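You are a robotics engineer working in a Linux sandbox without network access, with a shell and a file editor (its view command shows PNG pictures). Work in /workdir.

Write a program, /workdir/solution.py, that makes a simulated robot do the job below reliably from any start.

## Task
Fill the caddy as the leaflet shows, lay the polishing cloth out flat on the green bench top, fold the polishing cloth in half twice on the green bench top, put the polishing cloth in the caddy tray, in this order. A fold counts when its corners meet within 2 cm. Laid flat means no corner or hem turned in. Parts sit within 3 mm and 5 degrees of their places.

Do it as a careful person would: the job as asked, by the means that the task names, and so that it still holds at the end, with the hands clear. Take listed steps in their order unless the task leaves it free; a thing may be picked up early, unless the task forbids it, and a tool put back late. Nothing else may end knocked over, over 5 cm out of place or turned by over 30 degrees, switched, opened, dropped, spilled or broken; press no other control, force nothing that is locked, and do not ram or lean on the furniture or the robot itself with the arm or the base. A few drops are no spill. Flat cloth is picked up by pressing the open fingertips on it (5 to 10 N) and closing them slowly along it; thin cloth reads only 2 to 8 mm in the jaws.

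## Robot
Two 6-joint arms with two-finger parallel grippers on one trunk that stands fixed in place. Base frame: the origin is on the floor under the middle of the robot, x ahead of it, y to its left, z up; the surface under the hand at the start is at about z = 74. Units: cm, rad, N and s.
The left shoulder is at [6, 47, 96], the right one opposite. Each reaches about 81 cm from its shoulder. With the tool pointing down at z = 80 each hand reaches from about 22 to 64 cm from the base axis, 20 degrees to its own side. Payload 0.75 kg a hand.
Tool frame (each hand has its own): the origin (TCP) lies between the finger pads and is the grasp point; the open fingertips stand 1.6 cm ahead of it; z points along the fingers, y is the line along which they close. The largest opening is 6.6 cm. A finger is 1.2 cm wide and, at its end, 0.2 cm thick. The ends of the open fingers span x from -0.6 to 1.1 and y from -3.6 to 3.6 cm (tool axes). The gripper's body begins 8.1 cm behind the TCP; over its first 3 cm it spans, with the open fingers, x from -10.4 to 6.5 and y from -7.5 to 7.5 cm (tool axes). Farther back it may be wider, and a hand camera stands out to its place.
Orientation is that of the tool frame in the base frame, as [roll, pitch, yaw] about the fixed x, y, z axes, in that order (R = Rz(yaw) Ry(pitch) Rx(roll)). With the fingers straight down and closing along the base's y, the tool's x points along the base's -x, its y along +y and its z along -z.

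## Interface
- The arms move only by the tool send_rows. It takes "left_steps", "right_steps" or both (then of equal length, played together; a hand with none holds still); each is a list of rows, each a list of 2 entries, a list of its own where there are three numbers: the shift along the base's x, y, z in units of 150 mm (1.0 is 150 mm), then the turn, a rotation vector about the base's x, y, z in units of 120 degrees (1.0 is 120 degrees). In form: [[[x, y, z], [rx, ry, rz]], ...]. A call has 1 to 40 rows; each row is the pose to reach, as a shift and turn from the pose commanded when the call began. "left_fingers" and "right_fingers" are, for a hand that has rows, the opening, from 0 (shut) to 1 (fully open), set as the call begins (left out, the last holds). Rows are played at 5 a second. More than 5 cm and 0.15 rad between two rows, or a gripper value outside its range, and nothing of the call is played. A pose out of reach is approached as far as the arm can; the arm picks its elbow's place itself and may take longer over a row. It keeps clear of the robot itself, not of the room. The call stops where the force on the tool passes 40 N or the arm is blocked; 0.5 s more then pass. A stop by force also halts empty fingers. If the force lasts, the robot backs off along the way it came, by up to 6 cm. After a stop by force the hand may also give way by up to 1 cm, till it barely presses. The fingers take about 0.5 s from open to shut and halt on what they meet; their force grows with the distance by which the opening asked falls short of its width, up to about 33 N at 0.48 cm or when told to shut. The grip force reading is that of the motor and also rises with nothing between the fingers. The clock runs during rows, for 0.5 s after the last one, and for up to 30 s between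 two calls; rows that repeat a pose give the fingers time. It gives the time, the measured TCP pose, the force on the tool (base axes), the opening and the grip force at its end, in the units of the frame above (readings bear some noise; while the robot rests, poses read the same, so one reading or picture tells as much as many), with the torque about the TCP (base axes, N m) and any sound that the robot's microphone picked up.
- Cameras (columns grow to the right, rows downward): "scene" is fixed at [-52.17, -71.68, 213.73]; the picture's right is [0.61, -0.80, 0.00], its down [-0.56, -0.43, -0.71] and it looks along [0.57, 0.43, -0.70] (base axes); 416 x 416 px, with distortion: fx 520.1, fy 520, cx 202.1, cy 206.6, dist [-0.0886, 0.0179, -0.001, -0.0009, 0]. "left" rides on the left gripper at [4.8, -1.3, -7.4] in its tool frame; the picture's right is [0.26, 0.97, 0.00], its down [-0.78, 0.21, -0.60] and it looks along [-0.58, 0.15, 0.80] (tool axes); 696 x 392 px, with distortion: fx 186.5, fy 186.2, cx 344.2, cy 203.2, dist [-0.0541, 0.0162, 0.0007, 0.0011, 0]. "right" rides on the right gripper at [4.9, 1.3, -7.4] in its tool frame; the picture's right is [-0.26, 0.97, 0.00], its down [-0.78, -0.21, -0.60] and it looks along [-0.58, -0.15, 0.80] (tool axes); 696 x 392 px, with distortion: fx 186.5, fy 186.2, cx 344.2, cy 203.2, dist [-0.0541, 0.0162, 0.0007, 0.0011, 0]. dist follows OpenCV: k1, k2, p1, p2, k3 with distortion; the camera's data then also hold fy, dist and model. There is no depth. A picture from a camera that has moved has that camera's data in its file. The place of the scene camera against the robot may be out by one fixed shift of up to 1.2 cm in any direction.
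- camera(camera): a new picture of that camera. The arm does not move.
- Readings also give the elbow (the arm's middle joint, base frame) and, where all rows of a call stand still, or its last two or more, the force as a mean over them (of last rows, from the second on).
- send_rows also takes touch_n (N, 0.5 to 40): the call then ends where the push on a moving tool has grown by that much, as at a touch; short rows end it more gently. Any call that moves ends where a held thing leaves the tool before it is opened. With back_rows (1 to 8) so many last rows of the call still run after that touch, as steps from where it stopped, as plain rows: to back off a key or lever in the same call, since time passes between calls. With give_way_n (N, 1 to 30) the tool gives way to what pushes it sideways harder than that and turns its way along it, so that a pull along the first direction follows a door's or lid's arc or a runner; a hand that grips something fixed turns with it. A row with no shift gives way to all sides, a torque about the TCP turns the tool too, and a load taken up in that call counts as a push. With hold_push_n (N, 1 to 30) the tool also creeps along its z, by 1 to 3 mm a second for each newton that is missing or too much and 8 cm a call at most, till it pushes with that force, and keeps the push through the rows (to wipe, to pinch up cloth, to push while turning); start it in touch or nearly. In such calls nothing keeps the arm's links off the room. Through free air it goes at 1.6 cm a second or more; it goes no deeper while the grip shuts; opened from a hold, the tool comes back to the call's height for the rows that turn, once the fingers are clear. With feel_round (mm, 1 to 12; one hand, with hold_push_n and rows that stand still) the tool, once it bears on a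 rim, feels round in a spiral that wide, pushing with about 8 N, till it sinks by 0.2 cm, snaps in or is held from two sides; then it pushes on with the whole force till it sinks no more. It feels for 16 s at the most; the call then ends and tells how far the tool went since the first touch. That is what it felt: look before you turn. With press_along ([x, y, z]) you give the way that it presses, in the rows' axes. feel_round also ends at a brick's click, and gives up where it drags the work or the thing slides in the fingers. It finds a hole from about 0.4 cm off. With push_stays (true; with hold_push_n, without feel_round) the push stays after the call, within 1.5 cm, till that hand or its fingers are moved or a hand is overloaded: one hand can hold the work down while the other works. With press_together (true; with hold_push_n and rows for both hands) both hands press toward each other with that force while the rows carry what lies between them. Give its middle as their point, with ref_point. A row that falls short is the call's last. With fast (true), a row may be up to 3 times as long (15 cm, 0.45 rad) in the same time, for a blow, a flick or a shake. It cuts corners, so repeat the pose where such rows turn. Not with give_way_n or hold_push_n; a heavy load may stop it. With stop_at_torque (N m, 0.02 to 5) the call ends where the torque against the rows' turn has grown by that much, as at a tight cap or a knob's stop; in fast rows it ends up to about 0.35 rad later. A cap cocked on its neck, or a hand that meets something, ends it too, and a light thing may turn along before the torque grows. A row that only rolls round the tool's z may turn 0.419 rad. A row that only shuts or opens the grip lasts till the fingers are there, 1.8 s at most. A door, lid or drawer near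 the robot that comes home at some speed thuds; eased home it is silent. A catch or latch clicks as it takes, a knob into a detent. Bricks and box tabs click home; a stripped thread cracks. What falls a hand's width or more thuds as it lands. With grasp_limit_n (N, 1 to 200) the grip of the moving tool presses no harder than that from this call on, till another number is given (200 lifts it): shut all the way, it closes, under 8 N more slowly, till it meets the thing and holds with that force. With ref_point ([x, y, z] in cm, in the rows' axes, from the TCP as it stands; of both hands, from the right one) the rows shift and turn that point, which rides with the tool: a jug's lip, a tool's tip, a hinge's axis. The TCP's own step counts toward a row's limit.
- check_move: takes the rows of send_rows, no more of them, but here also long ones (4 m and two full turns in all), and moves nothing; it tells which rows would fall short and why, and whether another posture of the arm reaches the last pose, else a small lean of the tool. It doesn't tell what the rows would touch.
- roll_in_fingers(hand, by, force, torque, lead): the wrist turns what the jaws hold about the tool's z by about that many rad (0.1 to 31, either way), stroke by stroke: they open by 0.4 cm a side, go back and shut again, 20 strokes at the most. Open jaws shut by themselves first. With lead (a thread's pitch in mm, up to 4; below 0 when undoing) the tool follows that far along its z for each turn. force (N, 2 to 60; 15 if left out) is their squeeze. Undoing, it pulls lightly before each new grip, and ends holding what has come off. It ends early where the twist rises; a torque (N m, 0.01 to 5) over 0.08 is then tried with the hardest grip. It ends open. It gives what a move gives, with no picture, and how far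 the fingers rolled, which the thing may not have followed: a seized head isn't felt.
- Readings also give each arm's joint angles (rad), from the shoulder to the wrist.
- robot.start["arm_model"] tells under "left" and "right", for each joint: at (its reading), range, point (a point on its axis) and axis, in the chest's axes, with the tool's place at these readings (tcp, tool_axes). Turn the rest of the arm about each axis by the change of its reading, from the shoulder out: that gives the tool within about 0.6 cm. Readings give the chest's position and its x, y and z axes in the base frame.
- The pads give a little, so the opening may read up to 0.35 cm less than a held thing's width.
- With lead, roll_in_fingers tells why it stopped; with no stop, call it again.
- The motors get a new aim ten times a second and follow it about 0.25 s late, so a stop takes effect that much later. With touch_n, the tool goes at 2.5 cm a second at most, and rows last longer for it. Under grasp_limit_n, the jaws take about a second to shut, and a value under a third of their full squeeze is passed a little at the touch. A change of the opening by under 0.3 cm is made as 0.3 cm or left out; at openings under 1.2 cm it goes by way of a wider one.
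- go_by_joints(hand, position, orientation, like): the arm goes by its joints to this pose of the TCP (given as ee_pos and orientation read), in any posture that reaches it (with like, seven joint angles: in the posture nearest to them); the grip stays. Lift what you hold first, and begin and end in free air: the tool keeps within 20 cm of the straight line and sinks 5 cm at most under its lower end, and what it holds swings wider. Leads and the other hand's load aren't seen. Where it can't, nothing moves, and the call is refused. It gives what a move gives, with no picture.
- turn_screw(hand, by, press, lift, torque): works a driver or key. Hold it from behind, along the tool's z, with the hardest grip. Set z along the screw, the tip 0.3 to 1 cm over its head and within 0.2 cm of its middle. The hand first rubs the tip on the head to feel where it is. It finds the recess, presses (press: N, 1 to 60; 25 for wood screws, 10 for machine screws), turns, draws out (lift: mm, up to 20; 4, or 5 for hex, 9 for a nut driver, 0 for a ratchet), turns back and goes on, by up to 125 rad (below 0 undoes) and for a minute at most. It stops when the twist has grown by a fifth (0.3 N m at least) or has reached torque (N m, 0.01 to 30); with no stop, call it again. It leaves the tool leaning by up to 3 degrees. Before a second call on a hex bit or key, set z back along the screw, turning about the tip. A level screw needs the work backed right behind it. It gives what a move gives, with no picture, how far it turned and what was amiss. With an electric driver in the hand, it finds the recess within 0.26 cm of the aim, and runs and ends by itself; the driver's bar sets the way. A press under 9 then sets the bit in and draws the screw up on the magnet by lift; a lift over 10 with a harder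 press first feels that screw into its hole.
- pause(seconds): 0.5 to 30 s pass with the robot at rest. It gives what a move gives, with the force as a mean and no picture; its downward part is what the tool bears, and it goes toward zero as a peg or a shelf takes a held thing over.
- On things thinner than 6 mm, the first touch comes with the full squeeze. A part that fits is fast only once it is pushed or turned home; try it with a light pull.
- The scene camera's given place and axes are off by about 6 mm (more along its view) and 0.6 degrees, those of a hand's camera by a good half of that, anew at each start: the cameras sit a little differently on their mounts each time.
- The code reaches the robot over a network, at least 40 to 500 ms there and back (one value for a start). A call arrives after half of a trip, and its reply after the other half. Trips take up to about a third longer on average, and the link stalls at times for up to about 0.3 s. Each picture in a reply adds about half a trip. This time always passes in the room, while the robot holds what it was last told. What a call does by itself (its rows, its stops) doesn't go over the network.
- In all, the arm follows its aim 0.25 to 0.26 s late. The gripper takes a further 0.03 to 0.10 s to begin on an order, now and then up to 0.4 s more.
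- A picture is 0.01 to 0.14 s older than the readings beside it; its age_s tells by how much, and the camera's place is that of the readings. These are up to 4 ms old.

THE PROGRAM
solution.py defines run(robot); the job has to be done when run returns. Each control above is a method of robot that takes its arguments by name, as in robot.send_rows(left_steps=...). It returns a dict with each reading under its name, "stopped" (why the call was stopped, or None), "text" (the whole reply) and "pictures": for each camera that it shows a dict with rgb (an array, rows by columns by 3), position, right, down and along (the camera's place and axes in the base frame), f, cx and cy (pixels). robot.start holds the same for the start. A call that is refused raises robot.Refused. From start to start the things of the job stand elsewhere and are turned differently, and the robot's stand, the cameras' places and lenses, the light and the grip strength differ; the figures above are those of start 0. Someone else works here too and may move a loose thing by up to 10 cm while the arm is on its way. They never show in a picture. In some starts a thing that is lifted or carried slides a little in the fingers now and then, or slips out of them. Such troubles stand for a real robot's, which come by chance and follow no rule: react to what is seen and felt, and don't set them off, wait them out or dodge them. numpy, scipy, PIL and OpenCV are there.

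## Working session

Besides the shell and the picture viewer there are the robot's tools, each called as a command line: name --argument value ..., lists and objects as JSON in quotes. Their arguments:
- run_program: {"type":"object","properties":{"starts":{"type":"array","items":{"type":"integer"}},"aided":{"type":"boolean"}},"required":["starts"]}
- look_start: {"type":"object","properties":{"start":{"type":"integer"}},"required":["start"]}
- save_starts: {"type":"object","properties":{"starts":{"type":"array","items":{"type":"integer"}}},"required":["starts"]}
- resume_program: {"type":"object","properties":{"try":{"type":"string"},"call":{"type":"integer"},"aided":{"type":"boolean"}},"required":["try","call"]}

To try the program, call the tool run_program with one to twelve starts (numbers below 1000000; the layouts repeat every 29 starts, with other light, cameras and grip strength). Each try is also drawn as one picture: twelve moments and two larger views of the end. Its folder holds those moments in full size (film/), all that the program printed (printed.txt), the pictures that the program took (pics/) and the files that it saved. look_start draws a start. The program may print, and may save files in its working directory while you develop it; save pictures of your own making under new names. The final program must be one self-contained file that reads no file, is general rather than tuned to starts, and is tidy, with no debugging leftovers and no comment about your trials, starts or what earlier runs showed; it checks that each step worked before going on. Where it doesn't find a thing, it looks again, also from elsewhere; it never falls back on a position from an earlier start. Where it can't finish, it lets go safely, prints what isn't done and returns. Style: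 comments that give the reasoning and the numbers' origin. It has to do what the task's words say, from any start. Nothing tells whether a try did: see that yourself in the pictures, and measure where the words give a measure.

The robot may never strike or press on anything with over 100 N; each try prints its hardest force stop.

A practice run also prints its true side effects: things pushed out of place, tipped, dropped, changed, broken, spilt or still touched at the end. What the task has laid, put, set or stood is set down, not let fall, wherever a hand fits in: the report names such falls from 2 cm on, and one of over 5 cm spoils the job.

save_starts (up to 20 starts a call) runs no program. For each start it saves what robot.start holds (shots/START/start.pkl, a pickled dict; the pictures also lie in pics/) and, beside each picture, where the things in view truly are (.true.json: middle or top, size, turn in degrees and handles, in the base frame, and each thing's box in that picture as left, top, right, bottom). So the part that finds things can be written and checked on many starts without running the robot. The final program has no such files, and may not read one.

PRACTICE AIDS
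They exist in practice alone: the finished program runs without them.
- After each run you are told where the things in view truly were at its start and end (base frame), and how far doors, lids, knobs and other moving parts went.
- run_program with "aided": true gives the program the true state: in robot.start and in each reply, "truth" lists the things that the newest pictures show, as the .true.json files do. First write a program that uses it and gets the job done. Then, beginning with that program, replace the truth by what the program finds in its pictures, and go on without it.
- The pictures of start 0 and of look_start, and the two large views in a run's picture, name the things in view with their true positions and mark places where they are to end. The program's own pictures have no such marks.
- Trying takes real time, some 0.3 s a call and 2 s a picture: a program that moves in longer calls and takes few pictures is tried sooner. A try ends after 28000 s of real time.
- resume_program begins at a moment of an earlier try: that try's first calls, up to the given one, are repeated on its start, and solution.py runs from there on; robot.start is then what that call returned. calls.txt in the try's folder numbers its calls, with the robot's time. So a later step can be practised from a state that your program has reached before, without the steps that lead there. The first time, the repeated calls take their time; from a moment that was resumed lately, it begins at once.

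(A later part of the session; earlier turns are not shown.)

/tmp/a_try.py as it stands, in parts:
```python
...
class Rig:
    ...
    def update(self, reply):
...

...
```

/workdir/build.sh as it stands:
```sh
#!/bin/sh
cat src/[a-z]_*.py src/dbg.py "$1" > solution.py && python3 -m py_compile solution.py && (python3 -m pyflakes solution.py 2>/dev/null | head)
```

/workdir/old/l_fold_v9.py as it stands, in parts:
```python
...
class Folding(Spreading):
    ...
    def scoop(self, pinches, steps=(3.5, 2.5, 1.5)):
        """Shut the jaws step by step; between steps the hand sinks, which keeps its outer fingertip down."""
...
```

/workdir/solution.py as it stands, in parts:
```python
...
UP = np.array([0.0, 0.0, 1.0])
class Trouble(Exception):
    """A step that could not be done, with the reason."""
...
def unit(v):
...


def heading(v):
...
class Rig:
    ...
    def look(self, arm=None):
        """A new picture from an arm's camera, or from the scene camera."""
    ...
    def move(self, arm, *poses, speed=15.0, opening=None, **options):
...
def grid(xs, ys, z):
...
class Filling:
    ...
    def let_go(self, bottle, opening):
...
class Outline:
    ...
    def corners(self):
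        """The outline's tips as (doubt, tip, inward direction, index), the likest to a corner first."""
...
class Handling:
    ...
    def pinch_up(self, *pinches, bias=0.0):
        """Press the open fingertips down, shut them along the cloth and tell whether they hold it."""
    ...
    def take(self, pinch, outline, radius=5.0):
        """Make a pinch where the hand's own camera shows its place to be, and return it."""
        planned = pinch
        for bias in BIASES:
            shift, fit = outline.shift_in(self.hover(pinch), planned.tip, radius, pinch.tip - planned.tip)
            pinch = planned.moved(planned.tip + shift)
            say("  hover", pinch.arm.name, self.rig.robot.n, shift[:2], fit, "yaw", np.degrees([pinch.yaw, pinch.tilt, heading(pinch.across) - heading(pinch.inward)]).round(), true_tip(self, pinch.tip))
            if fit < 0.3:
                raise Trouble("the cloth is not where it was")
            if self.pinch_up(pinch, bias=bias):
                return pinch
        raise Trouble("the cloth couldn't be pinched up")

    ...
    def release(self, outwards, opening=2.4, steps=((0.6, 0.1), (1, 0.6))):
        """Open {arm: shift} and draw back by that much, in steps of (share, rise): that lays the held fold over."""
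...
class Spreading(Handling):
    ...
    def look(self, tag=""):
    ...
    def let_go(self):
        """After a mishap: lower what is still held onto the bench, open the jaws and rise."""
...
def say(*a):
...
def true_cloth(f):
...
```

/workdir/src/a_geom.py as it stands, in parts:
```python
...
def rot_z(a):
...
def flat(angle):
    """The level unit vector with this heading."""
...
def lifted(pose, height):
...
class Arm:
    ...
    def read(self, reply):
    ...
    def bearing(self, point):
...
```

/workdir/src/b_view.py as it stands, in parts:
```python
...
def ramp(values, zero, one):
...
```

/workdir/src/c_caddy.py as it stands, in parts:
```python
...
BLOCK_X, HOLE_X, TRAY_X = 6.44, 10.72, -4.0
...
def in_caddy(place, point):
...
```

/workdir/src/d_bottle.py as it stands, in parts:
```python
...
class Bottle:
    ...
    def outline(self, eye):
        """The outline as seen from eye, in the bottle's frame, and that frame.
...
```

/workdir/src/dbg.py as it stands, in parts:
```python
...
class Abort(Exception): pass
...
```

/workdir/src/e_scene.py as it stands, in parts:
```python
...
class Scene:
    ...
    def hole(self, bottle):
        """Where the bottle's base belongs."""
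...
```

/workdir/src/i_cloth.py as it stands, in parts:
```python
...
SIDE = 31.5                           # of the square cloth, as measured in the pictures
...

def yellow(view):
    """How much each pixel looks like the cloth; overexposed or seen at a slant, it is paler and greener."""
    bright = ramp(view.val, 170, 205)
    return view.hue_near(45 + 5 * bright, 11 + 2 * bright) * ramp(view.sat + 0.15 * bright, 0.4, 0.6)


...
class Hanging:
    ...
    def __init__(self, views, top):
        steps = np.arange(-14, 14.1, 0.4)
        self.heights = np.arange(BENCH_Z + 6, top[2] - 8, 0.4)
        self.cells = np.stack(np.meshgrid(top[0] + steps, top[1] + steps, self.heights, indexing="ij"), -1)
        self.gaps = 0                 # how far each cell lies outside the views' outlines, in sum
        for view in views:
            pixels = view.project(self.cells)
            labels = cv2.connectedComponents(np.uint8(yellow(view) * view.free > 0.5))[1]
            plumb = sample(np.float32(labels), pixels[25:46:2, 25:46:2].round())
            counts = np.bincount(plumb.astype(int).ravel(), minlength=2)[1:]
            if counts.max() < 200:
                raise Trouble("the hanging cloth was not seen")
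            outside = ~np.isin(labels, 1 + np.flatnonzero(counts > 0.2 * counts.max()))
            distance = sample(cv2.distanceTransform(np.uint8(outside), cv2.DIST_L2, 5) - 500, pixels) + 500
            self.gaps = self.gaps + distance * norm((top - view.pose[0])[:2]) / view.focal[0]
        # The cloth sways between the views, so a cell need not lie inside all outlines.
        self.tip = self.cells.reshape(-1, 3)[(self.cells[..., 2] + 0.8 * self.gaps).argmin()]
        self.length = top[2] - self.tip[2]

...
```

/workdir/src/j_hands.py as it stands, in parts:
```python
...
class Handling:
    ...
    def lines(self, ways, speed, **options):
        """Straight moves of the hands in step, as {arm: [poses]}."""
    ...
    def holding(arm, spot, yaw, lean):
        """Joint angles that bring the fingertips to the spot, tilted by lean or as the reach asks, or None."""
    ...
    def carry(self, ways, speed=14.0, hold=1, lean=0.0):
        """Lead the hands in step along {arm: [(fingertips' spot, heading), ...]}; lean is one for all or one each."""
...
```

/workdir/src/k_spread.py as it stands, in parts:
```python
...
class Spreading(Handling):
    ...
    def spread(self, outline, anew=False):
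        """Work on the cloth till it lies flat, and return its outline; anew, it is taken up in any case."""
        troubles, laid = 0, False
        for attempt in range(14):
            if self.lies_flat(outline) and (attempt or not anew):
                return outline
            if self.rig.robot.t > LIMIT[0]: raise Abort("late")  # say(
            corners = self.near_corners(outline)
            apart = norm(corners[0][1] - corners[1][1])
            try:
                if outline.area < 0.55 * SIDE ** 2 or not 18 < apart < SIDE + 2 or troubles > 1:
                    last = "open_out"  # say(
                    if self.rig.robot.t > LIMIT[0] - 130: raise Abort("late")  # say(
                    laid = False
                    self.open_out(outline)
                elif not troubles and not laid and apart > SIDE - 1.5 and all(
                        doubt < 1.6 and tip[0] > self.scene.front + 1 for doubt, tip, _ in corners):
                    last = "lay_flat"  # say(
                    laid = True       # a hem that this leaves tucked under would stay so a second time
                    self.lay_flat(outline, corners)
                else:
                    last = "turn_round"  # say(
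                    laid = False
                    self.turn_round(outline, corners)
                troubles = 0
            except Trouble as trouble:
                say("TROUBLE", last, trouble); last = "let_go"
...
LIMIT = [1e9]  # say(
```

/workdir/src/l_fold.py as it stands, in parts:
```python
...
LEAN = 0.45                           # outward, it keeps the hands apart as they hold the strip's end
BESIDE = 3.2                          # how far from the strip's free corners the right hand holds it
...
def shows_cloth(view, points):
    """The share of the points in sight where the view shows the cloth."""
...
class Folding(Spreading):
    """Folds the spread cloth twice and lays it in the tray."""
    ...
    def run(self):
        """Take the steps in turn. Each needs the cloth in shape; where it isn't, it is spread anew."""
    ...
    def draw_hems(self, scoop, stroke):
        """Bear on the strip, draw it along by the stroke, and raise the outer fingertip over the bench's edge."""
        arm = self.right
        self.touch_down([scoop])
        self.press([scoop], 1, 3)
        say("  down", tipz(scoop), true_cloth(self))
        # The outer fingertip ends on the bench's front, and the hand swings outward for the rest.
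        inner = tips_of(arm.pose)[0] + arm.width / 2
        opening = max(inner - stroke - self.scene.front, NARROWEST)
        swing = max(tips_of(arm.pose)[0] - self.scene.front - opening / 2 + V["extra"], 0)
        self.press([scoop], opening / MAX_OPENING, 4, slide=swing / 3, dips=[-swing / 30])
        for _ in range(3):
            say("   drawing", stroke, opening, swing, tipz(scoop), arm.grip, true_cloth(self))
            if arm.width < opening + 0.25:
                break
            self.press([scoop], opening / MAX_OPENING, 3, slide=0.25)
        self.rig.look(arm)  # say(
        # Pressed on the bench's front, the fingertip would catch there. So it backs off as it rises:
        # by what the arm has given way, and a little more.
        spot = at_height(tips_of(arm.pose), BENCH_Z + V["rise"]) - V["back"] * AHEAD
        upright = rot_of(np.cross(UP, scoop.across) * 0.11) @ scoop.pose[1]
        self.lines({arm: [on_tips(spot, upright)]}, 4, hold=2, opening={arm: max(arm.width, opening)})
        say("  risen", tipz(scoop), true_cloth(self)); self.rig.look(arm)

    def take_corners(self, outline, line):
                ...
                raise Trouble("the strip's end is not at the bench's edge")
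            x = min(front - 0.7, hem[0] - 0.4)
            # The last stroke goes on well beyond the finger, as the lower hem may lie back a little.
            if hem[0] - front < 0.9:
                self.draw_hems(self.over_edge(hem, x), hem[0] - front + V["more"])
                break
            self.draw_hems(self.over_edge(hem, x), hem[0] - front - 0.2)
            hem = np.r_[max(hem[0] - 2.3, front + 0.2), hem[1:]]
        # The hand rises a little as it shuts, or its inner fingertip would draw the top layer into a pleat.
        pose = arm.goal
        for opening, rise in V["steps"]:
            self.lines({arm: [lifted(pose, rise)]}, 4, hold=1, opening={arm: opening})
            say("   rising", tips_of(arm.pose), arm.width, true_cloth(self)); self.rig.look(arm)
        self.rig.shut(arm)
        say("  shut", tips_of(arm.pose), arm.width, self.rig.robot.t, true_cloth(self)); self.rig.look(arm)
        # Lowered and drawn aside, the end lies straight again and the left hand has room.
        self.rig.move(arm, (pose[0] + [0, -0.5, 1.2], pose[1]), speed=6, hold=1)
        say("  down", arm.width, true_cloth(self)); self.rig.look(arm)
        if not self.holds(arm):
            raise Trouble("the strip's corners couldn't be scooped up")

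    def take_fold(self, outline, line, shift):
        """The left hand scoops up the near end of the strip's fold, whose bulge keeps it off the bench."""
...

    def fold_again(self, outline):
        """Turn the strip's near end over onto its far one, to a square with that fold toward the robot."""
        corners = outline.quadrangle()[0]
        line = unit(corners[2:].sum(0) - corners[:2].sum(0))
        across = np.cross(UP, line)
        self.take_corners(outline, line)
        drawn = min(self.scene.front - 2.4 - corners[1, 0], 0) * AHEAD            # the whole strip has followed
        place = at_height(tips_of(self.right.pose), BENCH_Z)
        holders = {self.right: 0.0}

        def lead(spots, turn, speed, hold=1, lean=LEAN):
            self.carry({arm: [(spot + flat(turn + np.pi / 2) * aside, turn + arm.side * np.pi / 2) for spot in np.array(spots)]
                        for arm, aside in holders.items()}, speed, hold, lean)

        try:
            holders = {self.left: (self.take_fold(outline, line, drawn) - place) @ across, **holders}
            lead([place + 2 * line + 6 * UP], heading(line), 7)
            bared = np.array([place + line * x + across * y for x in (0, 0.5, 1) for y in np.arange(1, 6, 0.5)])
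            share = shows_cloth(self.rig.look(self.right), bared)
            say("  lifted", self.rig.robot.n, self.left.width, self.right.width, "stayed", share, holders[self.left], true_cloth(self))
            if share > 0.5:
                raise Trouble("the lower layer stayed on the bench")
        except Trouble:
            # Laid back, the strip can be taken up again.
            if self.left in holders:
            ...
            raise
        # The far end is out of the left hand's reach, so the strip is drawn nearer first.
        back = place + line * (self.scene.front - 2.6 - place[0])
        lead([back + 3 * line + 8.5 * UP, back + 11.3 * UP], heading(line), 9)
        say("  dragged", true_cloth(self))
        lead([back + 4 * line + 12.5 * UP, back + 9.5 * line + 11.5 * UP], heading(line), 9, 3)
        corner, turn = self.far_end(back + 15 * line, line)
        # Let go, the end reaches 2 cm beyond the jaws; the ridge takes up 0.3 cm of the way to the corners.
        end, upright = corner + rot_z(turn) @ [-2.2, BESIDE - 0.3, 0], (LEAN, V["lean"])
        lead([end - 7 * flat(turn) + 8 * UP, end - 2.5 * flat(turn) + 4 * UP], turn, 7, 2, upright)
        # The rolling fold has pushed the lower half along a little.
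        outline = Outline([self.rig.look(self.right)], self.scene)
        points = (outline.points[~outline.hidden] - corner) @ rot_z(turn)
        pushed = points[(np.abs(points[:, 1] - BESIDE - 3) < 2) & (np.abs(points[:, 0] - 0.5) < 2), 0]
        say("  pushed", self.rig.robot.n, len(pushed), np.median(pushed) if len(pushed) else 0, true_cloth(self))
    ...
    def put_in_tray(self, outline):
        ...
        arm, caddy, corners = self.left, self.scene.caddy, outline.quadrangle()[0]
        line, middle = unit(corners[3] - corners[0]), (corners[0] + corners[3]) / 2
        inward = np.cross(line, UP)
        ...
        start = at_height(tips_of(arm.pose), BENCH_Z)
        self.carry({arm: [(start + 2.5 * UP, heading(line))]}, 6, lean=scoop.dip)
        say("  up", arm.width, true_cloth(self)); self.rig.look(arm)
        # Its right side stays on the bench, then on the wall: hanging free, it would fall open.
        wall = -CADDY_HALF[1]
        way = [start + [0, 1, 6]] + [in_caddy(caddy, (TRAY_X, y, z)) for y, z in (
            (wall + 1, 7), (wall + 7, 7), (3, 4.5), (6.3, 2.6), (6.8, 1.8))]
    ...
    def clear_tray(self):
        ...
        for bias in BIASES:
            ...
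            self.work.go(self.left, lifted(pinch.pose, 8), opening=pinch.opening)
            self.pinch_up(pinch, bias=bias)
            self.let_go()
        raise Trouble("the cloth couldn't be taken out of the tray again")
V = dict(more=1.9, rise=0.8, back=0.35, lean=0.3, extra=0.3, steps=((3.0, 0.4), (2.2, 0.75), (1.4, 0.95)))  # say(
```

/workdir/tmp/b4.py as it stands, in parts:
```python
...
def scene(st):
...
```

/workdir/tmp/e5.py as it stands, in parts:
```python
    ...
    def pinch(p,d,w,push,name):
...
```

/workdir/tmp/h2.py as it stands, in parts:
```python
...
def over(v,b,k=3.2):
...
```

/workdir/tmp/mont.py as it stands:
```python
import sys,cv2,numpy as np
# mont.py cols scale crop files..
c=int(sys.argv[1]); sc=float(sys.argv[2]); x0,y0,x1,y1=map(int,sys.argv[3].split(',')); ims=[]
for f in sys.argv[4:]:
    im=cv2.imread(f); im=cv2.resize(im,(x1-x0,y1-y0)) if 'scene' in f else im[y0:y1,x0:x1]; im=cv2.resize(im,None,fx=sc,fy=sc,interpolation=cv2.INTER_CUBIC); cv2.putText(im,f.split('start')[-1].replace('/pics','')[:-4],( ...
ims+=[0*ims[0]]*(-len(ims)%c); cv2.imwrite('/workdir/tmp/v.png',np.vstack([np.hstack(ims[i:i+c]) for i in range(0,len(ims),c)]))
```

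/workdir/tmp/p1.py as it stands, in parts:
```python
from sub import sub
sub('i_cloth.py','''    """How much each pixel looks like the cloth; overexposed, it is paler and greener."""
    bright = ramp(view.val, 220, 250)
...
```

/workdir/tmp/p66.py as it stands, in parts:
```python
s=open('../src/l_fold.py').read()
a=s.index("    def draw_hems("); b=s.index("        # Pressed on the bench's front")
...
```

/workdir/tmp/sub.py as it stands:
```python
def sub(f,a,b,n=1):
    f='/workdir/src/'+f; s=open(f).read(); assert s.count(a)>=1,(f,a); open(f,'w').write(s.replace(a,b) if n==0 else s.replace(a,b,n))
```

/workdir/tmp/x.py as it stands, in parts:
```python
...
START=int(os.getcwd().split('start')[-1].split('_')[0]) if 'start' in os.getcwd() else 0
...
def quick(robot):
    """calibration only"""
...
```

View /workdir/tmp/v.png

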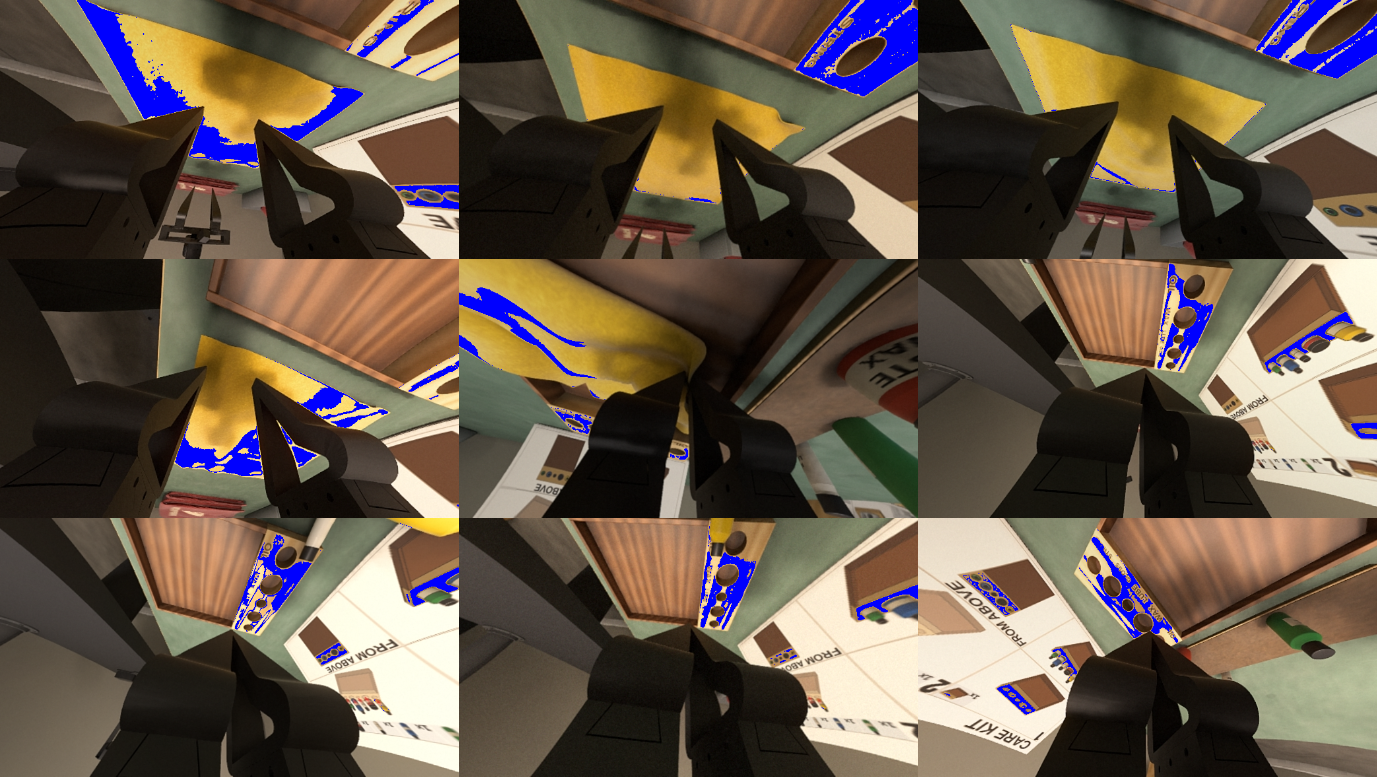

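```bash
cd /workdir/tmp; cat > p2.py <<'E'
from sub import sub
sub('i_cloth.py','def yellow(view):','def yellow(view, pale_from=170):')
sub('i_cloth.py','bright = ramp(view.val, 170, 205)','bright = ramp(view.val, pale_from, pale_from + 35)')
sub('i_cloth.py','''            labels = cv2.connectedComponents(np.uint8(yellow(view) * view.free > 0.5))[1]''',
'''            # What is pale is left out, since the caddy's block may show right behind the cloth.
            labels = cv2.connectedComponents(np.uint8(yellow(view, 220) * view.free > 0.5))[1]''')
sub('k_spread.py','troubles, laid = 0, False','troubles, turns, laid = 0, 0, False')
sub('k_spread.py','''            try:
                if outline.area < 0.55 * SIDE ** 2 or not 18 < apart < SIDE + 2 or troubles > 1:''',
'''            # A side that is folded in seldom comes out by turning the cloth round more than twice.
            stuck = troubles > 1 or turns > 1 + 2 * (apart > SIDE - 1.5)
            try:
                if outline.area < 0.55 * SIDE ** 2 or not 18 < apart < SIDE + 2 or stuck:''')
sub('k_spread.py','''                    laid = False
                    self.open_out''','''                    turns, laid = 0, False
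                    self.open_out''')
sub('k_spread.py','''                    laid = True       # a hem that this leaves tucked under would stay so a second time''',
'''                    turns, laid = 0, True         # a hem that this leaves tucked under would stay so a second time''')
sub('k_spread.py','''                    laid = False
                    self.turn_round''','''                    turns, laid = turns + 1, False
                    self.turn_round''')
# fold 2
sub('l_fold.py','''        # The hand rises a little as it shuts, or its inner fingertip would draw the top layer into a pleat.
        pose = arm.goal
        for opening, rise in V["steps"]:
            self.lines({arm: [lifted(pose, rise)]}, 4, hold=1, opening={arm: opening})''',
'''        # The hand rises a little as it shuts, or its inner fingertip would draw the top layer into a pleat.
        # Once the hems stand upright, the outer finger stays put, or it would curl them over.
        pose = arm.goal
        for opening, back, rise in V["steps"]:
            self.lines({arm: [(pose[0] + [-back, 0, rise], pose[1])]}, 4, hold=1, opening={arm: opening})''')
sub('l_fold.py','(pose[0] + [0, -0.5, 1.2], pose[1]), speed=6','(pose[0] + [-0.6, -0.5, 1.0], pose[1]), speed=6')
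sub('l_fold.py','''        holders = {self.right: 0.0}

        def lead(spots, turn, speed, hold=1, lean=LEAN):
            self.carry({arm: [(spot + flat(turn + np.pi / 2) * aside, turn + arm.side * np.pi / 2) for spot in np.array(spots)]
                        for arm, aside in holders.items()}, speed, hold, lean)
''','''        holders = {self.right: np.zeros(3)}           # where each hand is from the right one, in the strip's axes

        def lead(spots, turn, speed, hold=1, lean=LEAN):
            self.carry({arm: [(self.within_reach(arm, spot + rot_z(turn) @ offset), turn + arm.side * np.pi / 2) for spot in spots]
                        for arm, offset in holders.items()}, speed, hold, lean)
''')
sub('l_fold.py','''            holders = {self.left: (self.take_fold(outline, line, drawn) - place) @ across, **holders}
''','''            # The scoops have gathered the end by a good centimetre, and the left one holds less of it.
            apart = min((self.take_fold(outline, line, drawn) - place) @ across + 1.1, SIDE / 2 - BESIDE - 0.2)
            holders = {self.left: np.array([0.7, apart, 0]), **holders}
''')
sub('l_fold.py','''    def fold_again(self''','''    def within_reach(self, arm, spot):
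        """The spot, drawn up to 3 cm toward the shoulder if the fingertips can't get there."""
        for short in np.arange(0, 3.1, 0.5):
            nearer = spot - short * flat(arm.bearing(spot))
            if self.holding(arm, nearer + 0.5 * flat(arm.bearing(spot)), 0.0, LEAN) is not None:
                break
        return nearer

    def fold_again(self''')
sub('l_fold.py','[-2.2, BESIDE - 0.3, 0]','[-2.4, BESIDE - 0.4, 0]')
sub('l_fold.py','V = dict(more=1.9, rise=0.8, back=0.35, lean=0.3, extra=0.3, steps=((3.0, 0.4), (2.2, 0.75), (1.4, 0.95)))',
 'V = dict(more=1.6, rise=0.8, back=0.35, lean=0.3, extra=0.3, steps=((3.0, 0, 0.4), (2.2, 0.1, 0.7), (1.3, 0.7, 0.8)))')
sub('l_fold.py','if arm.width < opening + 0.25:','if arm.width < opening + 0.35:')
E
python3 p2.py; cd ..; cat tmp/mock8.py | head -70; grep -n "CADDY_HALF\|TRAY_X\|BLOCK_X\|CADDY_FLOOR" src/c_caddy.py | head
```

```text
from mock import *
import mock, dev
src=open('/workdir/tmp/mock5.py').read(); exec(src[src.index('class M2'):src.index('for cy in map')])
for cy in map(int,[a for a in sys.argv[1:] if a[0]!='-']):
    print('=====',cy); m,w,F=setup(cy); e=F.edge; dev.V['pat']=1
    w.caddy_in=lambda *a:(*caddy_pose(w.scene.caddy),50)
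    if ALL: stage('fold1'); m.poly=rect(28.5,60,e,e-31.5); O=F.look('f'); F.fold_once(O)
    y=-2.5; fe=F.far_end; dh=F.draw_hems
    def skew(x,y,deg,l=31.5): u,v=toward(-deg),toward(-90-deg); S=np.array([x,y,74.1]); return np.array([S,S+15.3*v,S+15.3*v+l*u,S+l*u])
    def draw(sc,st): dh(sc,st); m.poly=m.poly-[.7*(min(st,2.8)-.7),0,0]
    F.draw_hems=draw
    for x,dy,deg,sh in((29.2,0.5,16,1),(29.9,1.2,18,0),(28.5,-1,13,0))[:2+ALL]:
        def far_end(*b):
            m.poly=skew(35,y+dy-1.7,deg,15.5); return fe(*b)
        F.far_end=far_end; dev.shows_cloth=lambda *a:sh
        stage('fold2'); m.poly=skew(x,-1.5+dy,deg); O=F.look('1'); print(has_shape(O,SIDE,SIDE/2,0))
        try: F.fold_again(O)
        except Trouble as t: print('TROUBLE',t); F.let_go()
    rel=F.release
    def release(*a): rel(*a); m.poly=rect(32.5,48,cy+8,cy-8)+[0,0,1]
    F.release=release
    for x,dy in((33,1),(36,-1.5)):
        stage('tray'); m.poly=rect(x,x+15.5,y+dy,y+dy-15.5); O=F.look('2')
        try: F.put_in_tray(O)
        except Trouble as t: print('TROUBLE',t); F.let_go()
    lg=F.let_go
    def let_go(): lg(); m.poly=rect(35,50,e-8,e-20)
    F.let_go=let_go
    for P in(m.poly,rect(33,48,cy-3,cy-19)):
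        stage('clear'); m.poly=P; F.clear_tray()
    stage('end')
7:CADDY_HALF = np.array([15.0, 11.0])
8:CADDY_TOP, CADDY_FLOOR, CADDY_WALL = 3.2, 0.6, 0.7
9:BLOCK_X, HOLE_X, TRAY_X = 6.44, 10.72, -4.0
29:    low = (np.array([BLOCK_X, -CADDY_HALF[1], 0]) - eye) / way
30:    high = (np.array([*CADDY_HALF, CADDY_TOP]) - eye) / way
46:        outside = np.maximum(np.abs(x) - CADDY_HALF[0], np.abs(y) - CADDY_HALF[1])
48:        return (2.0 * ((outside < 0) & (x > BLOCK_X) & ~hole), (outside < 0) & (x < BLOCK_X),
70:    (x, y), top = CADDY_HALF, CADDY_TOP
72:    line([BLOCK_X, 1 - y, top], [BLOCK_X, y - 1, top], [-1, 0, 0], 0)
74:        line([BLOCK_X, y * side, top], [x, y * side, top], [0, side, 0], 0)
```

```bash
cd /workdir; sed -n '/LOOK fold_again/,$p' runs/046_start506/log.txt | cut -c1-230 | head -40; sed -n '/LOOK fold2/,$p' runs/052_start482/log.txt | cut -c1-230; ls runs/046_start506/pics | grep png | tail -14 | tr '\n' ' '
```

```text
LOOK fold_again 295 677.0 1 0.25 [15.54, 16.11, 15.08, 16.17] 0.72 T[[45.7,-14.3,1.3],[49.2,-14.3,0.3],[49.2,-14.7,0.4],[50.4,-13.8,0.4]] open 0.26 top 77.7
  patted T[[45.8,-14.3,1.2],[49.3,-14.3,0.1],[49.2,-14.6,0.2],[50.5,-13.8,0.3]] open 0.26 top 77.7
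  off T[[45.7,-14.3,1.3],[49.2,-14.3,0.2],[49.1,-14.7,0.3],[50.4,-13.9,0.4]] open 0.26 top 77.7
  count 67
  caddy 307 67 [0.05, -0.02] 0.0
  side 0.2 [40.23, -1.28, 74.2] 0.0
  shut [3.0, 0.34, 0.41, 9.5] T[[45.8,-14.4,1.3],[49.2,-14.4,0.2],[49.1,-14.7,0.3],[50.4,-13.9,0.4]] open 0.25 top 77.5
  up 0.41 T[[45.9,-14.2,1.3],[49.2,-14.3,0.2],[49.1,-14.7,0.3],[50.5,-13.5,0.3]] open 0.25 top 77.3
  drawn [40.48, 25.72, 76.51] T[[46.7,14.3,1.3],[37.6,3.1,1.0],[38.0,3.2,0.7],[49.6,13.9,0.9]] open 0.29 top 79.9
  in tray T[[46.7,14.3,1.1],[37.7,3.2,1.0],[38.1,3.2,0.7],[49.6,13.9,0.9]] open 0.3 top 79.7
  count 55
  caddy 324 55 [0.02, 0.04] -0.0
TRAY 324 731.1 0.31 [12.76, 24.03, 14.99, 24.01] 2.7 [[-7.23, 7.79], [-11.74, -15.82], [3.08, -13.53], [5.27, 10.38]] T[[46.7,14.3,1.1],[37.7,3.2,1.0],[38.1,3.2,0.7],[49.6,13.9,0.9]] open 0.3 top 79.7
TROUBLE put_in_tray the cloth doesn't lie folded in the tray
  count 56
  caddy 333 56 [0.0, -0.06] 0.0
TRAY 333 755.6 0.3 [12.64, 23.88, 14.48, 24.21] 2.44 [[-7.25, 7.76], [-11.67, -15.71], [2.67, -13.69], [5.11, 10.39]] T[[46.7,14.3,1.1],[37.7,3.2,1.0],[38.1,3.2,0.7],[49.6,13.9,0.9]] open 0.3 top 79.7
   level [-0.26]
   level [-0.49]
   level [-0.2]
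  pressed [[[-0.02, -0.05, 0.06], 9.3]]
  shut [[[-0.11, -0.16, 0.02], 0.41, 26.7]]
  up [0.4] 772.4 T[[45.3,13.8,1.2],[36.3,4.2,4.1],[36.9,3.7,4.0],[48.1,13.1,1.1]] open 0.28 top 79.3
  count 59
  caddy 348 59 [0.03, 0.05] 0.0
TRAY 348 787.0 0.3 [13.71, 26.25, 15.1, 23.63] 4.26 [[-8.37, 7.28], [-12.95, -18.56], [1.23, -13.38], [5.08, 9.94]] T[[45.4,13.8,1.0],[36.5,4.0,4.2],[37.1,3.6,4.1],[48.2,13.2,0.9]] open 0.29 top 79.3
   level [-1.3]
   level [-0.67]
   level [-0.15]
  pressed [[[-0.07, -0.09, 0.09], 10.2]]
  shut [[[-0.64, -0.37, 0.07], 0.37, 27.0]]
  up [0.36] 806.0 T[[45.1,13.7,1.0],[34.9,4.8,4.7],[35.6,4.2,4.9],[47.7,13.2,0.8]] open 0.27 top 79.2
  count 58
  caddy 365 58 [-0.06, 0.01] -0.0
TRAY 365 820.7 0.3 [13.97, 25.82, 14.72, 23.26] 3.24 [[-8.61, 7.46], [-13.1, -17.97], [0.6, -12.61], [5.08, 10.21]] T[[45.1,13.7,1.1],[35.3,4.7,4.5],[35.8,3.9,4.1],[47.8,13.3,0.9]] open 0.28 top 79.1
   level [1.01]
   level [0.1]
  pressed [[[0.24, 0.01, 0.08], 7.7]]
  shut [[[0.46, -0.14, 0.02], 0.71, 11.1]]
  up [0.64] 840.6 T[[45.0,13.2,1.0],[35.0,4.8,4.5],[35.4,3.9,4.2],[47.5,12.9,0.8]] open 0.28 top 79.9
LOOK fold2 82 495.7 1 0.25 [16.08, 14.78, 14.92, 17.03] 1.72 T[[45.4,-21.4,0.2],[43.1,-21.1,2.2],[44.6,-20.5,2.7],[41.9,-22.9,0.1]] open 0.25 top 77.1
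False
  count 61
  caddy 85 61 [-0.02, 0.01] -0.0
  side 0.75 [42.93, -7.84, 74.2] 0.42
  shut [2.47, 0.37, 0.41, 10.4] T[[45.3,-21.5,0.2],[44.0,-20.2,2.0],[44.9,-20.5,2.7],[41.9,-22.9,0.1]] open 0.23 top 78.0
  up 0.41 T[[45.3,-21.6,0.2],[44.4,-19.7,2.0],[43.5,-20.3,3.0],[41.9,-22.9,0.1]] open 0.23 top 77.8
  drawn [39.08, 26.06, 76.15] T[[44.6,12.8,0.7],[43.6,15.6,2.8],[45.0,14.3,3.2],[42.1,12.0,0.8]] open 0.23 top 78.0
  in tray T[[44.5,12.7,0.7],[43.6,15.4,2.9],[45.4,14.3,2.9],[42.1,11.9,0.9]] open 0.24 top 78.0
  count 63
  caddy 103 63 [0.05, -0.01] 0.0
TRAY 103 541.9 0.24 [15.96, 14.81, 15.27, 15.94] 1.04 [[-13.66, 8.29], [-14.95, -6.46], [0.23, -8.12], [2.29, 7.69]] T[[44.5,12.7,0.7],[43.6,15.4,2.9],[45.4,14.3,2.9],[42.1,11.9,0.9]] open 0.24 top 78.0
328_right.png 330_left.png 331_right.png 337_right.png 339_right.png 347_right.png 350_left.png 352_left.png 360_left.png 362_left.png 368_left.png 377_left.png 393_left.png 411_left.png 
```

```bash
cd /workdir; grep -c "slide=-1.0" runs/046_start506/solution.py; grep -hE "^TRAY|drawn \[" runs/0[345]*/log.txt | cut -c1-220 | head -12; cd tmp; cat > p3.py <<'E'
from sub import sub
sub('l_fold.py','''            self.pinch_up(pinch, bias=bias)
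            self.let_go()''','''            if self.pinch_up(pinch, bias=bias):
                self.rig.move(self.left, lifted(pinch.pose, 8), speed=10)
            self.let_go()''')
sub('l_fold.py','''        self.carry({arm: [(start + 2.5 * UP, heading(line))]}, 6, lean=scoop.dip)
        say("  up", arm.width, true_cloth(self)); self.rig.look(arm)
''','''        self.carry({arm: [(start + inward + 5 * UP, heading(line))]}, 6, lean=scoop.dip)
        share = shows_cloth(self.rig.look(arm), scoop.tip + grid(np.arange(-3, 3.1, 0.5), [-0.8, -1.3], 0.0).reshape(-1, 3) @ rot_z(-heading(line)))
        say("  up", self.rig.robot.n, arm.width, "stayed", share, true_cloth(self))
        if share > 0.7:
            self.carry({arm: [(start - inward + 0.8 * UP, heading(line))]}, 6, lean=scoop.dip)
            self.release({arm: -2 * inward})
            raise Trouble("the lower half stayed on the bench")
''')
sub('l_fold.py','line, middle = unit(corners[3] - corners[0]), (corners[0] + corners[3]) / 2','''line = unit(corners[3] - corners[0])
        # Nearer to the second fold, the halves lie closer together.
        middle = (corners[0] + corners[3]) / 2 - 1.5 * self.tries * line''')
E
python3 p3.py; cd ..; python3 tmp/mont.py 2 1 0,0,696,392 runs/046_start506/pics/360_left.png runs/052_start482/pics/287_left.png
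```

```text
1
  drawn [0.46, 0.23, 3.96, 6.6] T[[61.3,-17.0,0.2],[31.8,-17.2,0.1],[31.9,-17.5,0.2],[61.1,-18.1,0.1]] open 0.49 top 76.5
  drawn [40.0, 9.51, 80.98] T[[46.9,-1.5,0.2],[31.0,9.9,6.8],[50.3,-1.4,0.9],[46.1,-2.7,0.1]] open 0.24 top 83.6
  drawn [40.21, 15.67, 81.32] T[[46.7,4.0,0.1],[31.1,16.1,7.5],[50.3,4.2,0.7],[46.2,3.1,0.1]] open 0.24 top 84.0
  drawn [39.93, 26.57, 75.83] T[[46.0,12.4,0.7],[31.1,27.6,2.9],[49.8,13.1,1.3],[45.6,12.3,0.9]] open 0.27 top 78.6
  drawn [40.26, 9.69, 80.74] T[[49.0,2.9,0.2],[44.0,8.5,0.2],[43.1,-2.4,0.1],[45.6,-1.5,0.1]] open 0.21 top 83.8
  drawn [40.2, 15.6, 81.09] T[[49.2,7.0,2.6],[46.0,12.3,1.0],[43.3,3.4,0.1],[45.5,4.3,0.4]] open 0.22 top 84.2
  drawn [39.9, 26.43, 76.05] T[[49.4,17.5,0.8],[47.8,21.3,0.7],[43.6,12.4,0.9],[45.8,13.0,0.7]] open 0.25 top 79.5
  drawn [39.85, 9.87, 80.64] T[[47.1,0.4,0.1],[32.2,9.7,8.1],[47.6,-0.5,1.4],[46.9,0.0,0.1]] open 0.21 top 82.4
  drawn [40.33, 15.65, 81.26] T[[47.2,5.5,0.1],[32.7,16.0,8.5],[47.8,4.5,0.8],[47.1,5.4,0.2]] open 0.21 top 83.0
  drawn [39.91, 26.17, 76.03] T[[47.1,13.9,0.7],[32.5,27.2,3.3],[47.5,13.5,2.2],[46.9,13.9,0.9]] open 0.24 top 78.0
  drawn [40.14, 26.21, 76.22] T[[45.4,13.3,0.7],[45.4,15.0,2.0],[47.7,14.4,1.2],[45.3,13.2,0.8]] open 0.23 top 79.4
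TRAY 85 509.7 0.27 [15.59, 15.7, 16.9, 17.29] 1.23 [[-12.67, 9.79], [-13.52, -5.89], [3.35, -6.91], [2.91, 10.37]] T[[45.4,13.3,0.7],[45.4,14.9,2.1],[47.7,14.3,1.2],[45.3,13.2,0.8]] open 0.27 top 77.4
```

View /workdir/tmp/v.png

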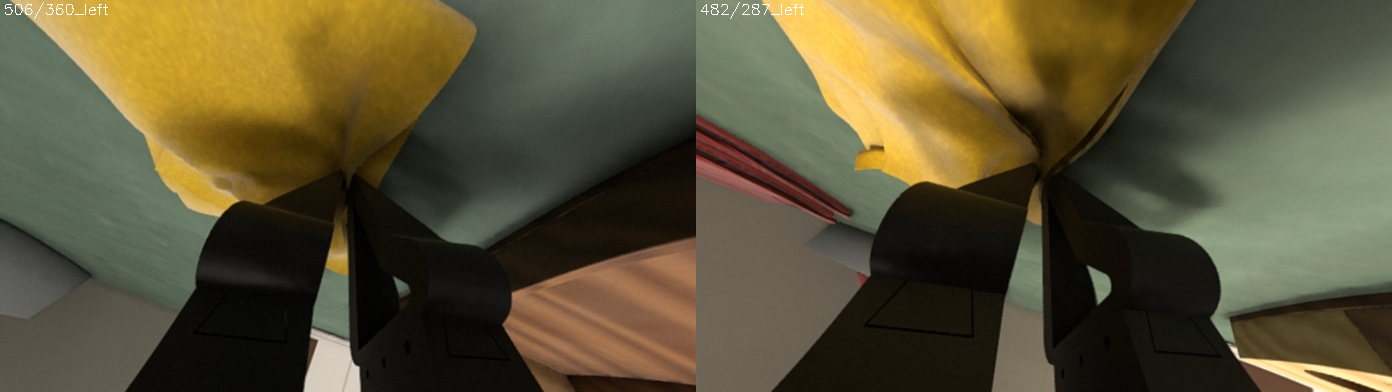

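```bash
cd /workdir/tmp; cat > p4.py <<'E'
from sub import sub
s=open('/workdir/src/l_fold.py').read()
a=s.index('        self.carry({arm: [(start + inward + 5 * UP'); b=s.index('        # Its right side stays on the bench')
s=s[:a]+'''        self.carry({arm: [(start + 2.5 * UP, heading(line)), (start + 6 * UP, heading(line))]}, 6, lean=0.2)
        say("  up", self.rig.robot.n, start, inward, arm.width, true_cloth(self)); self.rig.look(arm)
'''+s[b:]
s=s.replace('way = [start + [0, 1, 6]] + [in_caddy(caddy, (TRAY_X, y, z))','way = [start + [0, 1.5, 6]] + [in_caddy(caddy, (TRAY_X + 1, y, z))')
open('/workdir/src/l_fold.py','w').write(s)
E
python3 p4.py; cat > e20.py <<'E'
def seat(w):
    for b in w.scene.bottles: b.base,b.axis,b.seated=w.scene.hole(b),UP,True
def main(robot):
    w=quick(robot); seat(w); F=Folding(w); LIMIT[0]=470
    V.update(more=[1.6,1.3,1.9][START%3]); say('V',V)
    look=F.look
    def limited(tag):
        O=look(tag)
        if robot.t>640 and tag!='fold_again': raise Abort('late')
        return O
    F.look=limited
    try: F.run(); say('END',robot.n,robot.t,true_cloth(F))
    except (Abort,Trouble) as t: say('ABORT',t)
E
cd ..; cat tmp/x.py tmp/e20.py > tmp/e.py; ./build.sh tmp/e.py; cd tmp; head -30 mock.py; sed -n 1,30p mock5.py
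```

```text
import sys; sys.path.insert(0,'/workdir/tmp')
from dev import *
import warnings; warnings.simplefilter('ignore')
os.makedirs('/tmp/mock',exist_ok=True); os.chdir('/tmp/mock')
import dev
exec(open('/workdir/src/dbg.py').read(),dev.__dict__)
from dev import *
QUIET=[False]
def say(*a):
    if not QUIET[0]: print(*[dev._f(x) for x in a])
dev.say=say
class Mock:
    Refused=RuntimeError
    def __init__(s):
        s.start=START0; s.arms={n:Arm(n,START0) for n in('left','right')}; s.t=0; s.poly=None; s.minq4=9; s.on=None; s.w={'left':6.6,'right':6.6}; s.scene=None; s.gap=99
    def reply(s):
        r=dict(stopped=None,text='',time_s=s.t,truth=[dict(name='care caddy',centre=[44.3,s.scene.caddy[1],75],yaw=-90),dict(name='polishing',own_corners=s.poly[:4].tolist(),lies_open=1,top_z=74)] if s.poly is not None else [])
        for n,a in s.arms.items():
            p,R=a.pose; r.update({n+'_ee_pos':p,n+'_orientation':Rotation.from_matrix(R).as_euler('xyz'),n+'_joint angles':np.insert(a.q,2,0),n+'_gripper_width':s.w[n],n+'_grip_force':20,n+'_force':[0,0,9]})
        return r
    def send_rows(s,**k):
        base={}; msgs={}
        for n,a in s.arms.items():
            if n+'_fingers' in k: s.w[n]=k[n+'_fingers']*6.6 or (.2 if a.pose[0][2]<79 or s.w[n]==.2 else 0)
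            if n+'_steps' in k: base[n]=a.pose; rows=len(k[n+'_steps']); assert rows<=40
        def warn(key,v,*a):
            if key not in msgs or v<msgs[key][0]: msgs[key]=(round(v,1),*a)
        for i in range(rows):
            for n,(p,R) in base.items():
                a=s.arms[n]; d,r=k[n+'_steps'][i]
from mock import *
import mock, dev
class M2(Mock):
    hang=None
    def send_rows(s,**k):
        before=dict(s.w); r=Mock.send_rows(s,**k)
        for n,a in s.arms.items():
            if k.get(n+'_fingers')==0 and s.hang and norm((a.pose[0]-HANG)[:2])<9: s.w[n]=.17
            if k.get(n+'_fingers')==0 and before[n] in(.06,.17): s.w[n]=before[n]
        return s.reply()
    def camera(s,camera):
        if camera=='scene' or not s.hang or abs(s.arms[camera].pose[1][2,2])>.1: return Mock.camera(s,camera)
        pic=dict(START0['pictures'][camera]); a=s.arms[camera]; a.width=s.w[camera]; v=View(pic,a); im=np.zeros((392,696,3),np.uint8); im[:]=(130,150,125)
        L=s.hang[0]; P=tips_of(s.arms["left" if camera=="right" else "right"].pose)+np.array([[0,0,0],[1,1,-L],[6,2,13-L],[-5,-4,13-L],[0,3,13-L],[1,-2,13-L]]); u=v.project(np.linspace(P[:,None],P[None],8).reshape(-1,3),spread=30); u=u[u[:,0]>-9e3]
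        cv2.fillConvexPoly(im,cv2.convexHull(u.astype(np.int32)),(135,100,10)); pic['rgb']=im
        return dict(pictures={camera:pic})
mock.Mock=M2; Mock=M2.__mro__[1]
QUIET[0]='-v' not in sys.argv
ALL='-f' not in sys.argv
def stage(n): print('--',n,round(m.t))
for cy in map(int,[a for a in sys.argv[1:] if a[0]!='-']):
    print('=====',cy); m,w,F=setup(cy); e=F.edge
    def tri(*a): m.poly=poly((29,e-1),(29,e-41),(52,e-21))
    hooked(m,F,'lay_triangle',tri)
    def nxt(*a):
        if len(m.hang)>1: m.hang=m.hang[1:]
    hooked(m,F,'pass_on',nxt)
    for hang in([37],[28,41])[:3*ALL]:
        m.hang=hang; m.poly=poly((47,cy-42),(40,cy-49),(38,cy-58),(50,cy-63),(56,cy-53),(53,cy-48))
        stage('open_out'); t=time.time(); O=F.look('x'); F.open_out(O); print('cpu',time.time()-t)
```

```bash
cd /workdir/tmp; python3 - <<'E'
s=open('mock8.py').read()
s=s.replace("m.poly=m.poly-[.7*(min(st,2.8)-.7),0,0]","m.poly=m.poly-[.9*min(st,2.8),0,0]*np.array(st<1.55 or 1)").replace("F.draw_hems=draw","F.draw_hems=draw; F.holds=lambda a: m.w[a.name]<.5 and not(a.pose[0][2]>90)")
open('mock8.py','w').write(s)
E
time python3 mock8.py 14 29 2>&1 | tail -60 | cut -c1-170
```

```text
True
  MOCK gap right 0.5 [ 27.14 -11.67  76.56]
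  MOCK gap right 0.1 [ 27.14 -11.67  75.75]
  MOCK gap right 0.1 [ 27.14 -11.67  75.21]
  MOCK gap right -0.2 [ 26.68 -11.71  75.16]
  MOCK gap right -0.1 [ 26.64 -11.67  75.41]
  MOCK gap right 0.5 [ 27.14 -11.47  76.56]
  MOCK gap right 0.1 [ 27.14 -11.47  75.75]
  MOCK gap right 0.1 [ 27.14 -11.47  75.21]
  MOCK gap right -0.5 [ 26.22 -11.55  75.11]
  MOCK gap right -0.5 [ 26.17 -11.52  75.37]
  MOCK gap right 0.8 [ 25.98 -11.37  76.54]
  MOCK gap right 0.9 [ 25.28 -11.37  77.21]
  MOCK gap right 0.9 [ 25.28 -11.37  77.21]
  MOCK gap right 0.9 [ 25.28 -11.37  77.21]
  MOCK hands 1.2 [28.19 -1.   77.36]
  MOCK hands 1.0 [28.19 -1.   76.55]
  MOCK hands 1.0 [28.19 -1.   76.01]
  MOCK hands 1.0 [28.19 -1.   75.97]
  MOCK hands 1.0 [28.19 -1.   75.89]
  MOCK hands 1.0 [28.19 -1.   75.81]
  MOCK hands 1.0 [28.19 -1.   75.77]
  MOCK gap right -1.0 [ 25.61 -12.21  77.78]
  MOCK hands 1.2 [ 25.4  -11.87  77.35]
  MOCK straight right 1.2 [ 25.95 -12.53  79.06] [1.05 0.33 2.25 0.   0.12 2.66]
-- fold2 202
True
  MOCK gap right 0.5 [ 27.14 -14.14  76.56]
  MOCK gap right 0.1 [ 27.14 -14.14  75.75]
  MOCK gap right 0.1 [ 27.14 -14.14  75.21]
  MOCK gap right -0.6 [ 26.13 -14.23  75.1 ]
  MOCK gap right -0.5 [ 26.08 -14.2   75.36]
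  MOCK gap right 0.8 [ 25.88 -14.05  76.54]
  MOCK gap right 0.8 [ 25.18 -14.05  77.21]
  MOCK gap right 0.8 [ 25.18 -14.05  77.21]
  MOCK gap right 0.8 [ 25.18 -14.05  77.21]
  MOCK gap right 1.0 [ 25.24 -14.35  77.33]
  MOCK gap left 0.8 [27.35 -2.95 77.36]
  MOCK hands 1.9 [27.35 -2.95 77.36]
  MOCK gap left 0.6 [27.35 -2.95 76.01]
  MOCK hands 1.8 [27.35 -2.95 76.01]
  MOCK gap left 0.6 [27.35 -2.95 76.01]
  MOCK hands 1.8 [27.35 -2.95 76.01]
  MOCK gap left 0.6 [27.35 -2.95 75.93]
  MOCK hands 1.8 [27.35 -2.95 75.93]
  MOCK gap left 0.5 [27.35 -2.95 75.85]
  MOCK hands 1.8 [27.35 -2.95 75.85]
  MOCK gap left 0.5 [27.35 -2.95 75.81]
  MOCK hands 1.8 [27.35 -2.95 75.81]
  MOCK gap left 0.5 [27.35 -2.95 75.77]
  MOCK hands 1.8 [27.35 -2.95 75.77]
  MOCK gap left 0.5 [27.37 -2.95 75.81]
  MOCK gap right -1.1 [ 25.52 -14.88  77.77]
  MOCK hands 1.9 [ 25.31 -14.56  77.35]
  MOCK straight right 0.8 [ 25.86 -15.13  79.05] [1.01 0.28 2.34 0.   0.08 2.62]
-- tray 273
-- tray 326
-- clear 371
-- clear 418
-- end 463
real	0m22.332s
user	0m20.903s
sys	0m0.810s
```

```bash
cd /workdir/tmp; python3 - <<'E'
from sub import sub
sub('l_fold.py','(pose[0] + [-0.6, -0.5, 1.0], pose[1]), speed=6','(pose[0] + [0.3, -0.5, 1.1], pose[1]), speed=6')
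E
python3 mock8.py 14 29 2>&1 | grep -vE "MOCK (gap (right|left) [01]\.|hands [12])" | cut -c1-150 | head -50; cd ..; ./build.sh tmp/e.py
```

```text
===== 14
-- fold1 4
-- fold2 50
True
  MOCK gap right -0.1 [ 26.87 -12.53  75.17]
  MOCK gap right -0.5 [ 26.22 -12.59  75.11]
  MOCK gap right -0.5 [ 26.17 -12.55  75.37]
  MOCK gap right -0.3 [ 26.65 -13.41  78.49]
  MOCK straight right 1.2 [ 26.86 -13.55  79.17] [1.01 0.31 2.27 0.   0.12 2.64]
TROUBLE the lower layer stayed on the bench
-- fold2 132
True
  MOCK gap right -0.2 [ 26.68 -11.67  75.16]
  MOCK gap right -0.1 [ 26.64 -11.64  75.41]
  MOCK gap right -0.5 [ 26.22 -11.72  75.11]
  MOCK gap right -0.5 [ 26.17 -11.68  75.37]
  MOCK gap right -0.3 [ 26.64 -12.56  78.49]
  MOCK straight right 1.3 [ 26.86 -12.71  79.17] [1.02 0.33 2.24 0.   0.13 2.65]
-- fold2 206
True
  MOCK gap right -0.6 [ 26.13 -14.23  75.1 ]
  MOCK gap right -0.5 [ 26.08 -14.19  75.36]
  MOCK gap right -0.4 [ 26.55 -15.01  78.48]
  MOCK straight right 0.9 [ 26.77 -15.13  79.16] [0.99 0.29 2.32 0.   0.09 2.61]
-- tray 278
-- tray 329
-- clear 373
-- clear 422
-- end 468
===== 29
-- fold1 4
-- fold2 47
True
  MOCK gap right -0.1 [ 26.82 -12.52  75.17]
  MOCK gap right -0.5 [ 26.22 -12.37  75.11]
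  MOCK gap right -0.5 [ 26.17 -12.34  75.37]
  MOCK gap right -0.3 [ 26.65 -13.2   78.5 ]
  MOCK straight right 1.2 [ 26.86 -13.33  79.17] [1.02 0.32 2.26 0.   0.12 2.64]
TROUBLE the lower layer stayed on the bench
-- fold2 129
True
  MOCK gap right -0.2 [ 26.68 -11.71  75.16]
  MOCK gap right -0.1 [ 26.64 -11.67  75.41]
  MOCK gap right -0.5 [ 26.22 -11.55  75.11]
  MOCK gap right -0.5 [ 26.17 -11.52  75.37]
  MOCK gap right -0.3 [ 26.64 -12.39  78.49]
  MOCK straight right 1.3 [ 26.86 -12.54  79.16] [1.03 0.33 2.23 0.   0.13 2.65]
-- fold2 203
True
  MOCK gap right -0.6 [ 26.13 -14.26  75.1 ]
```

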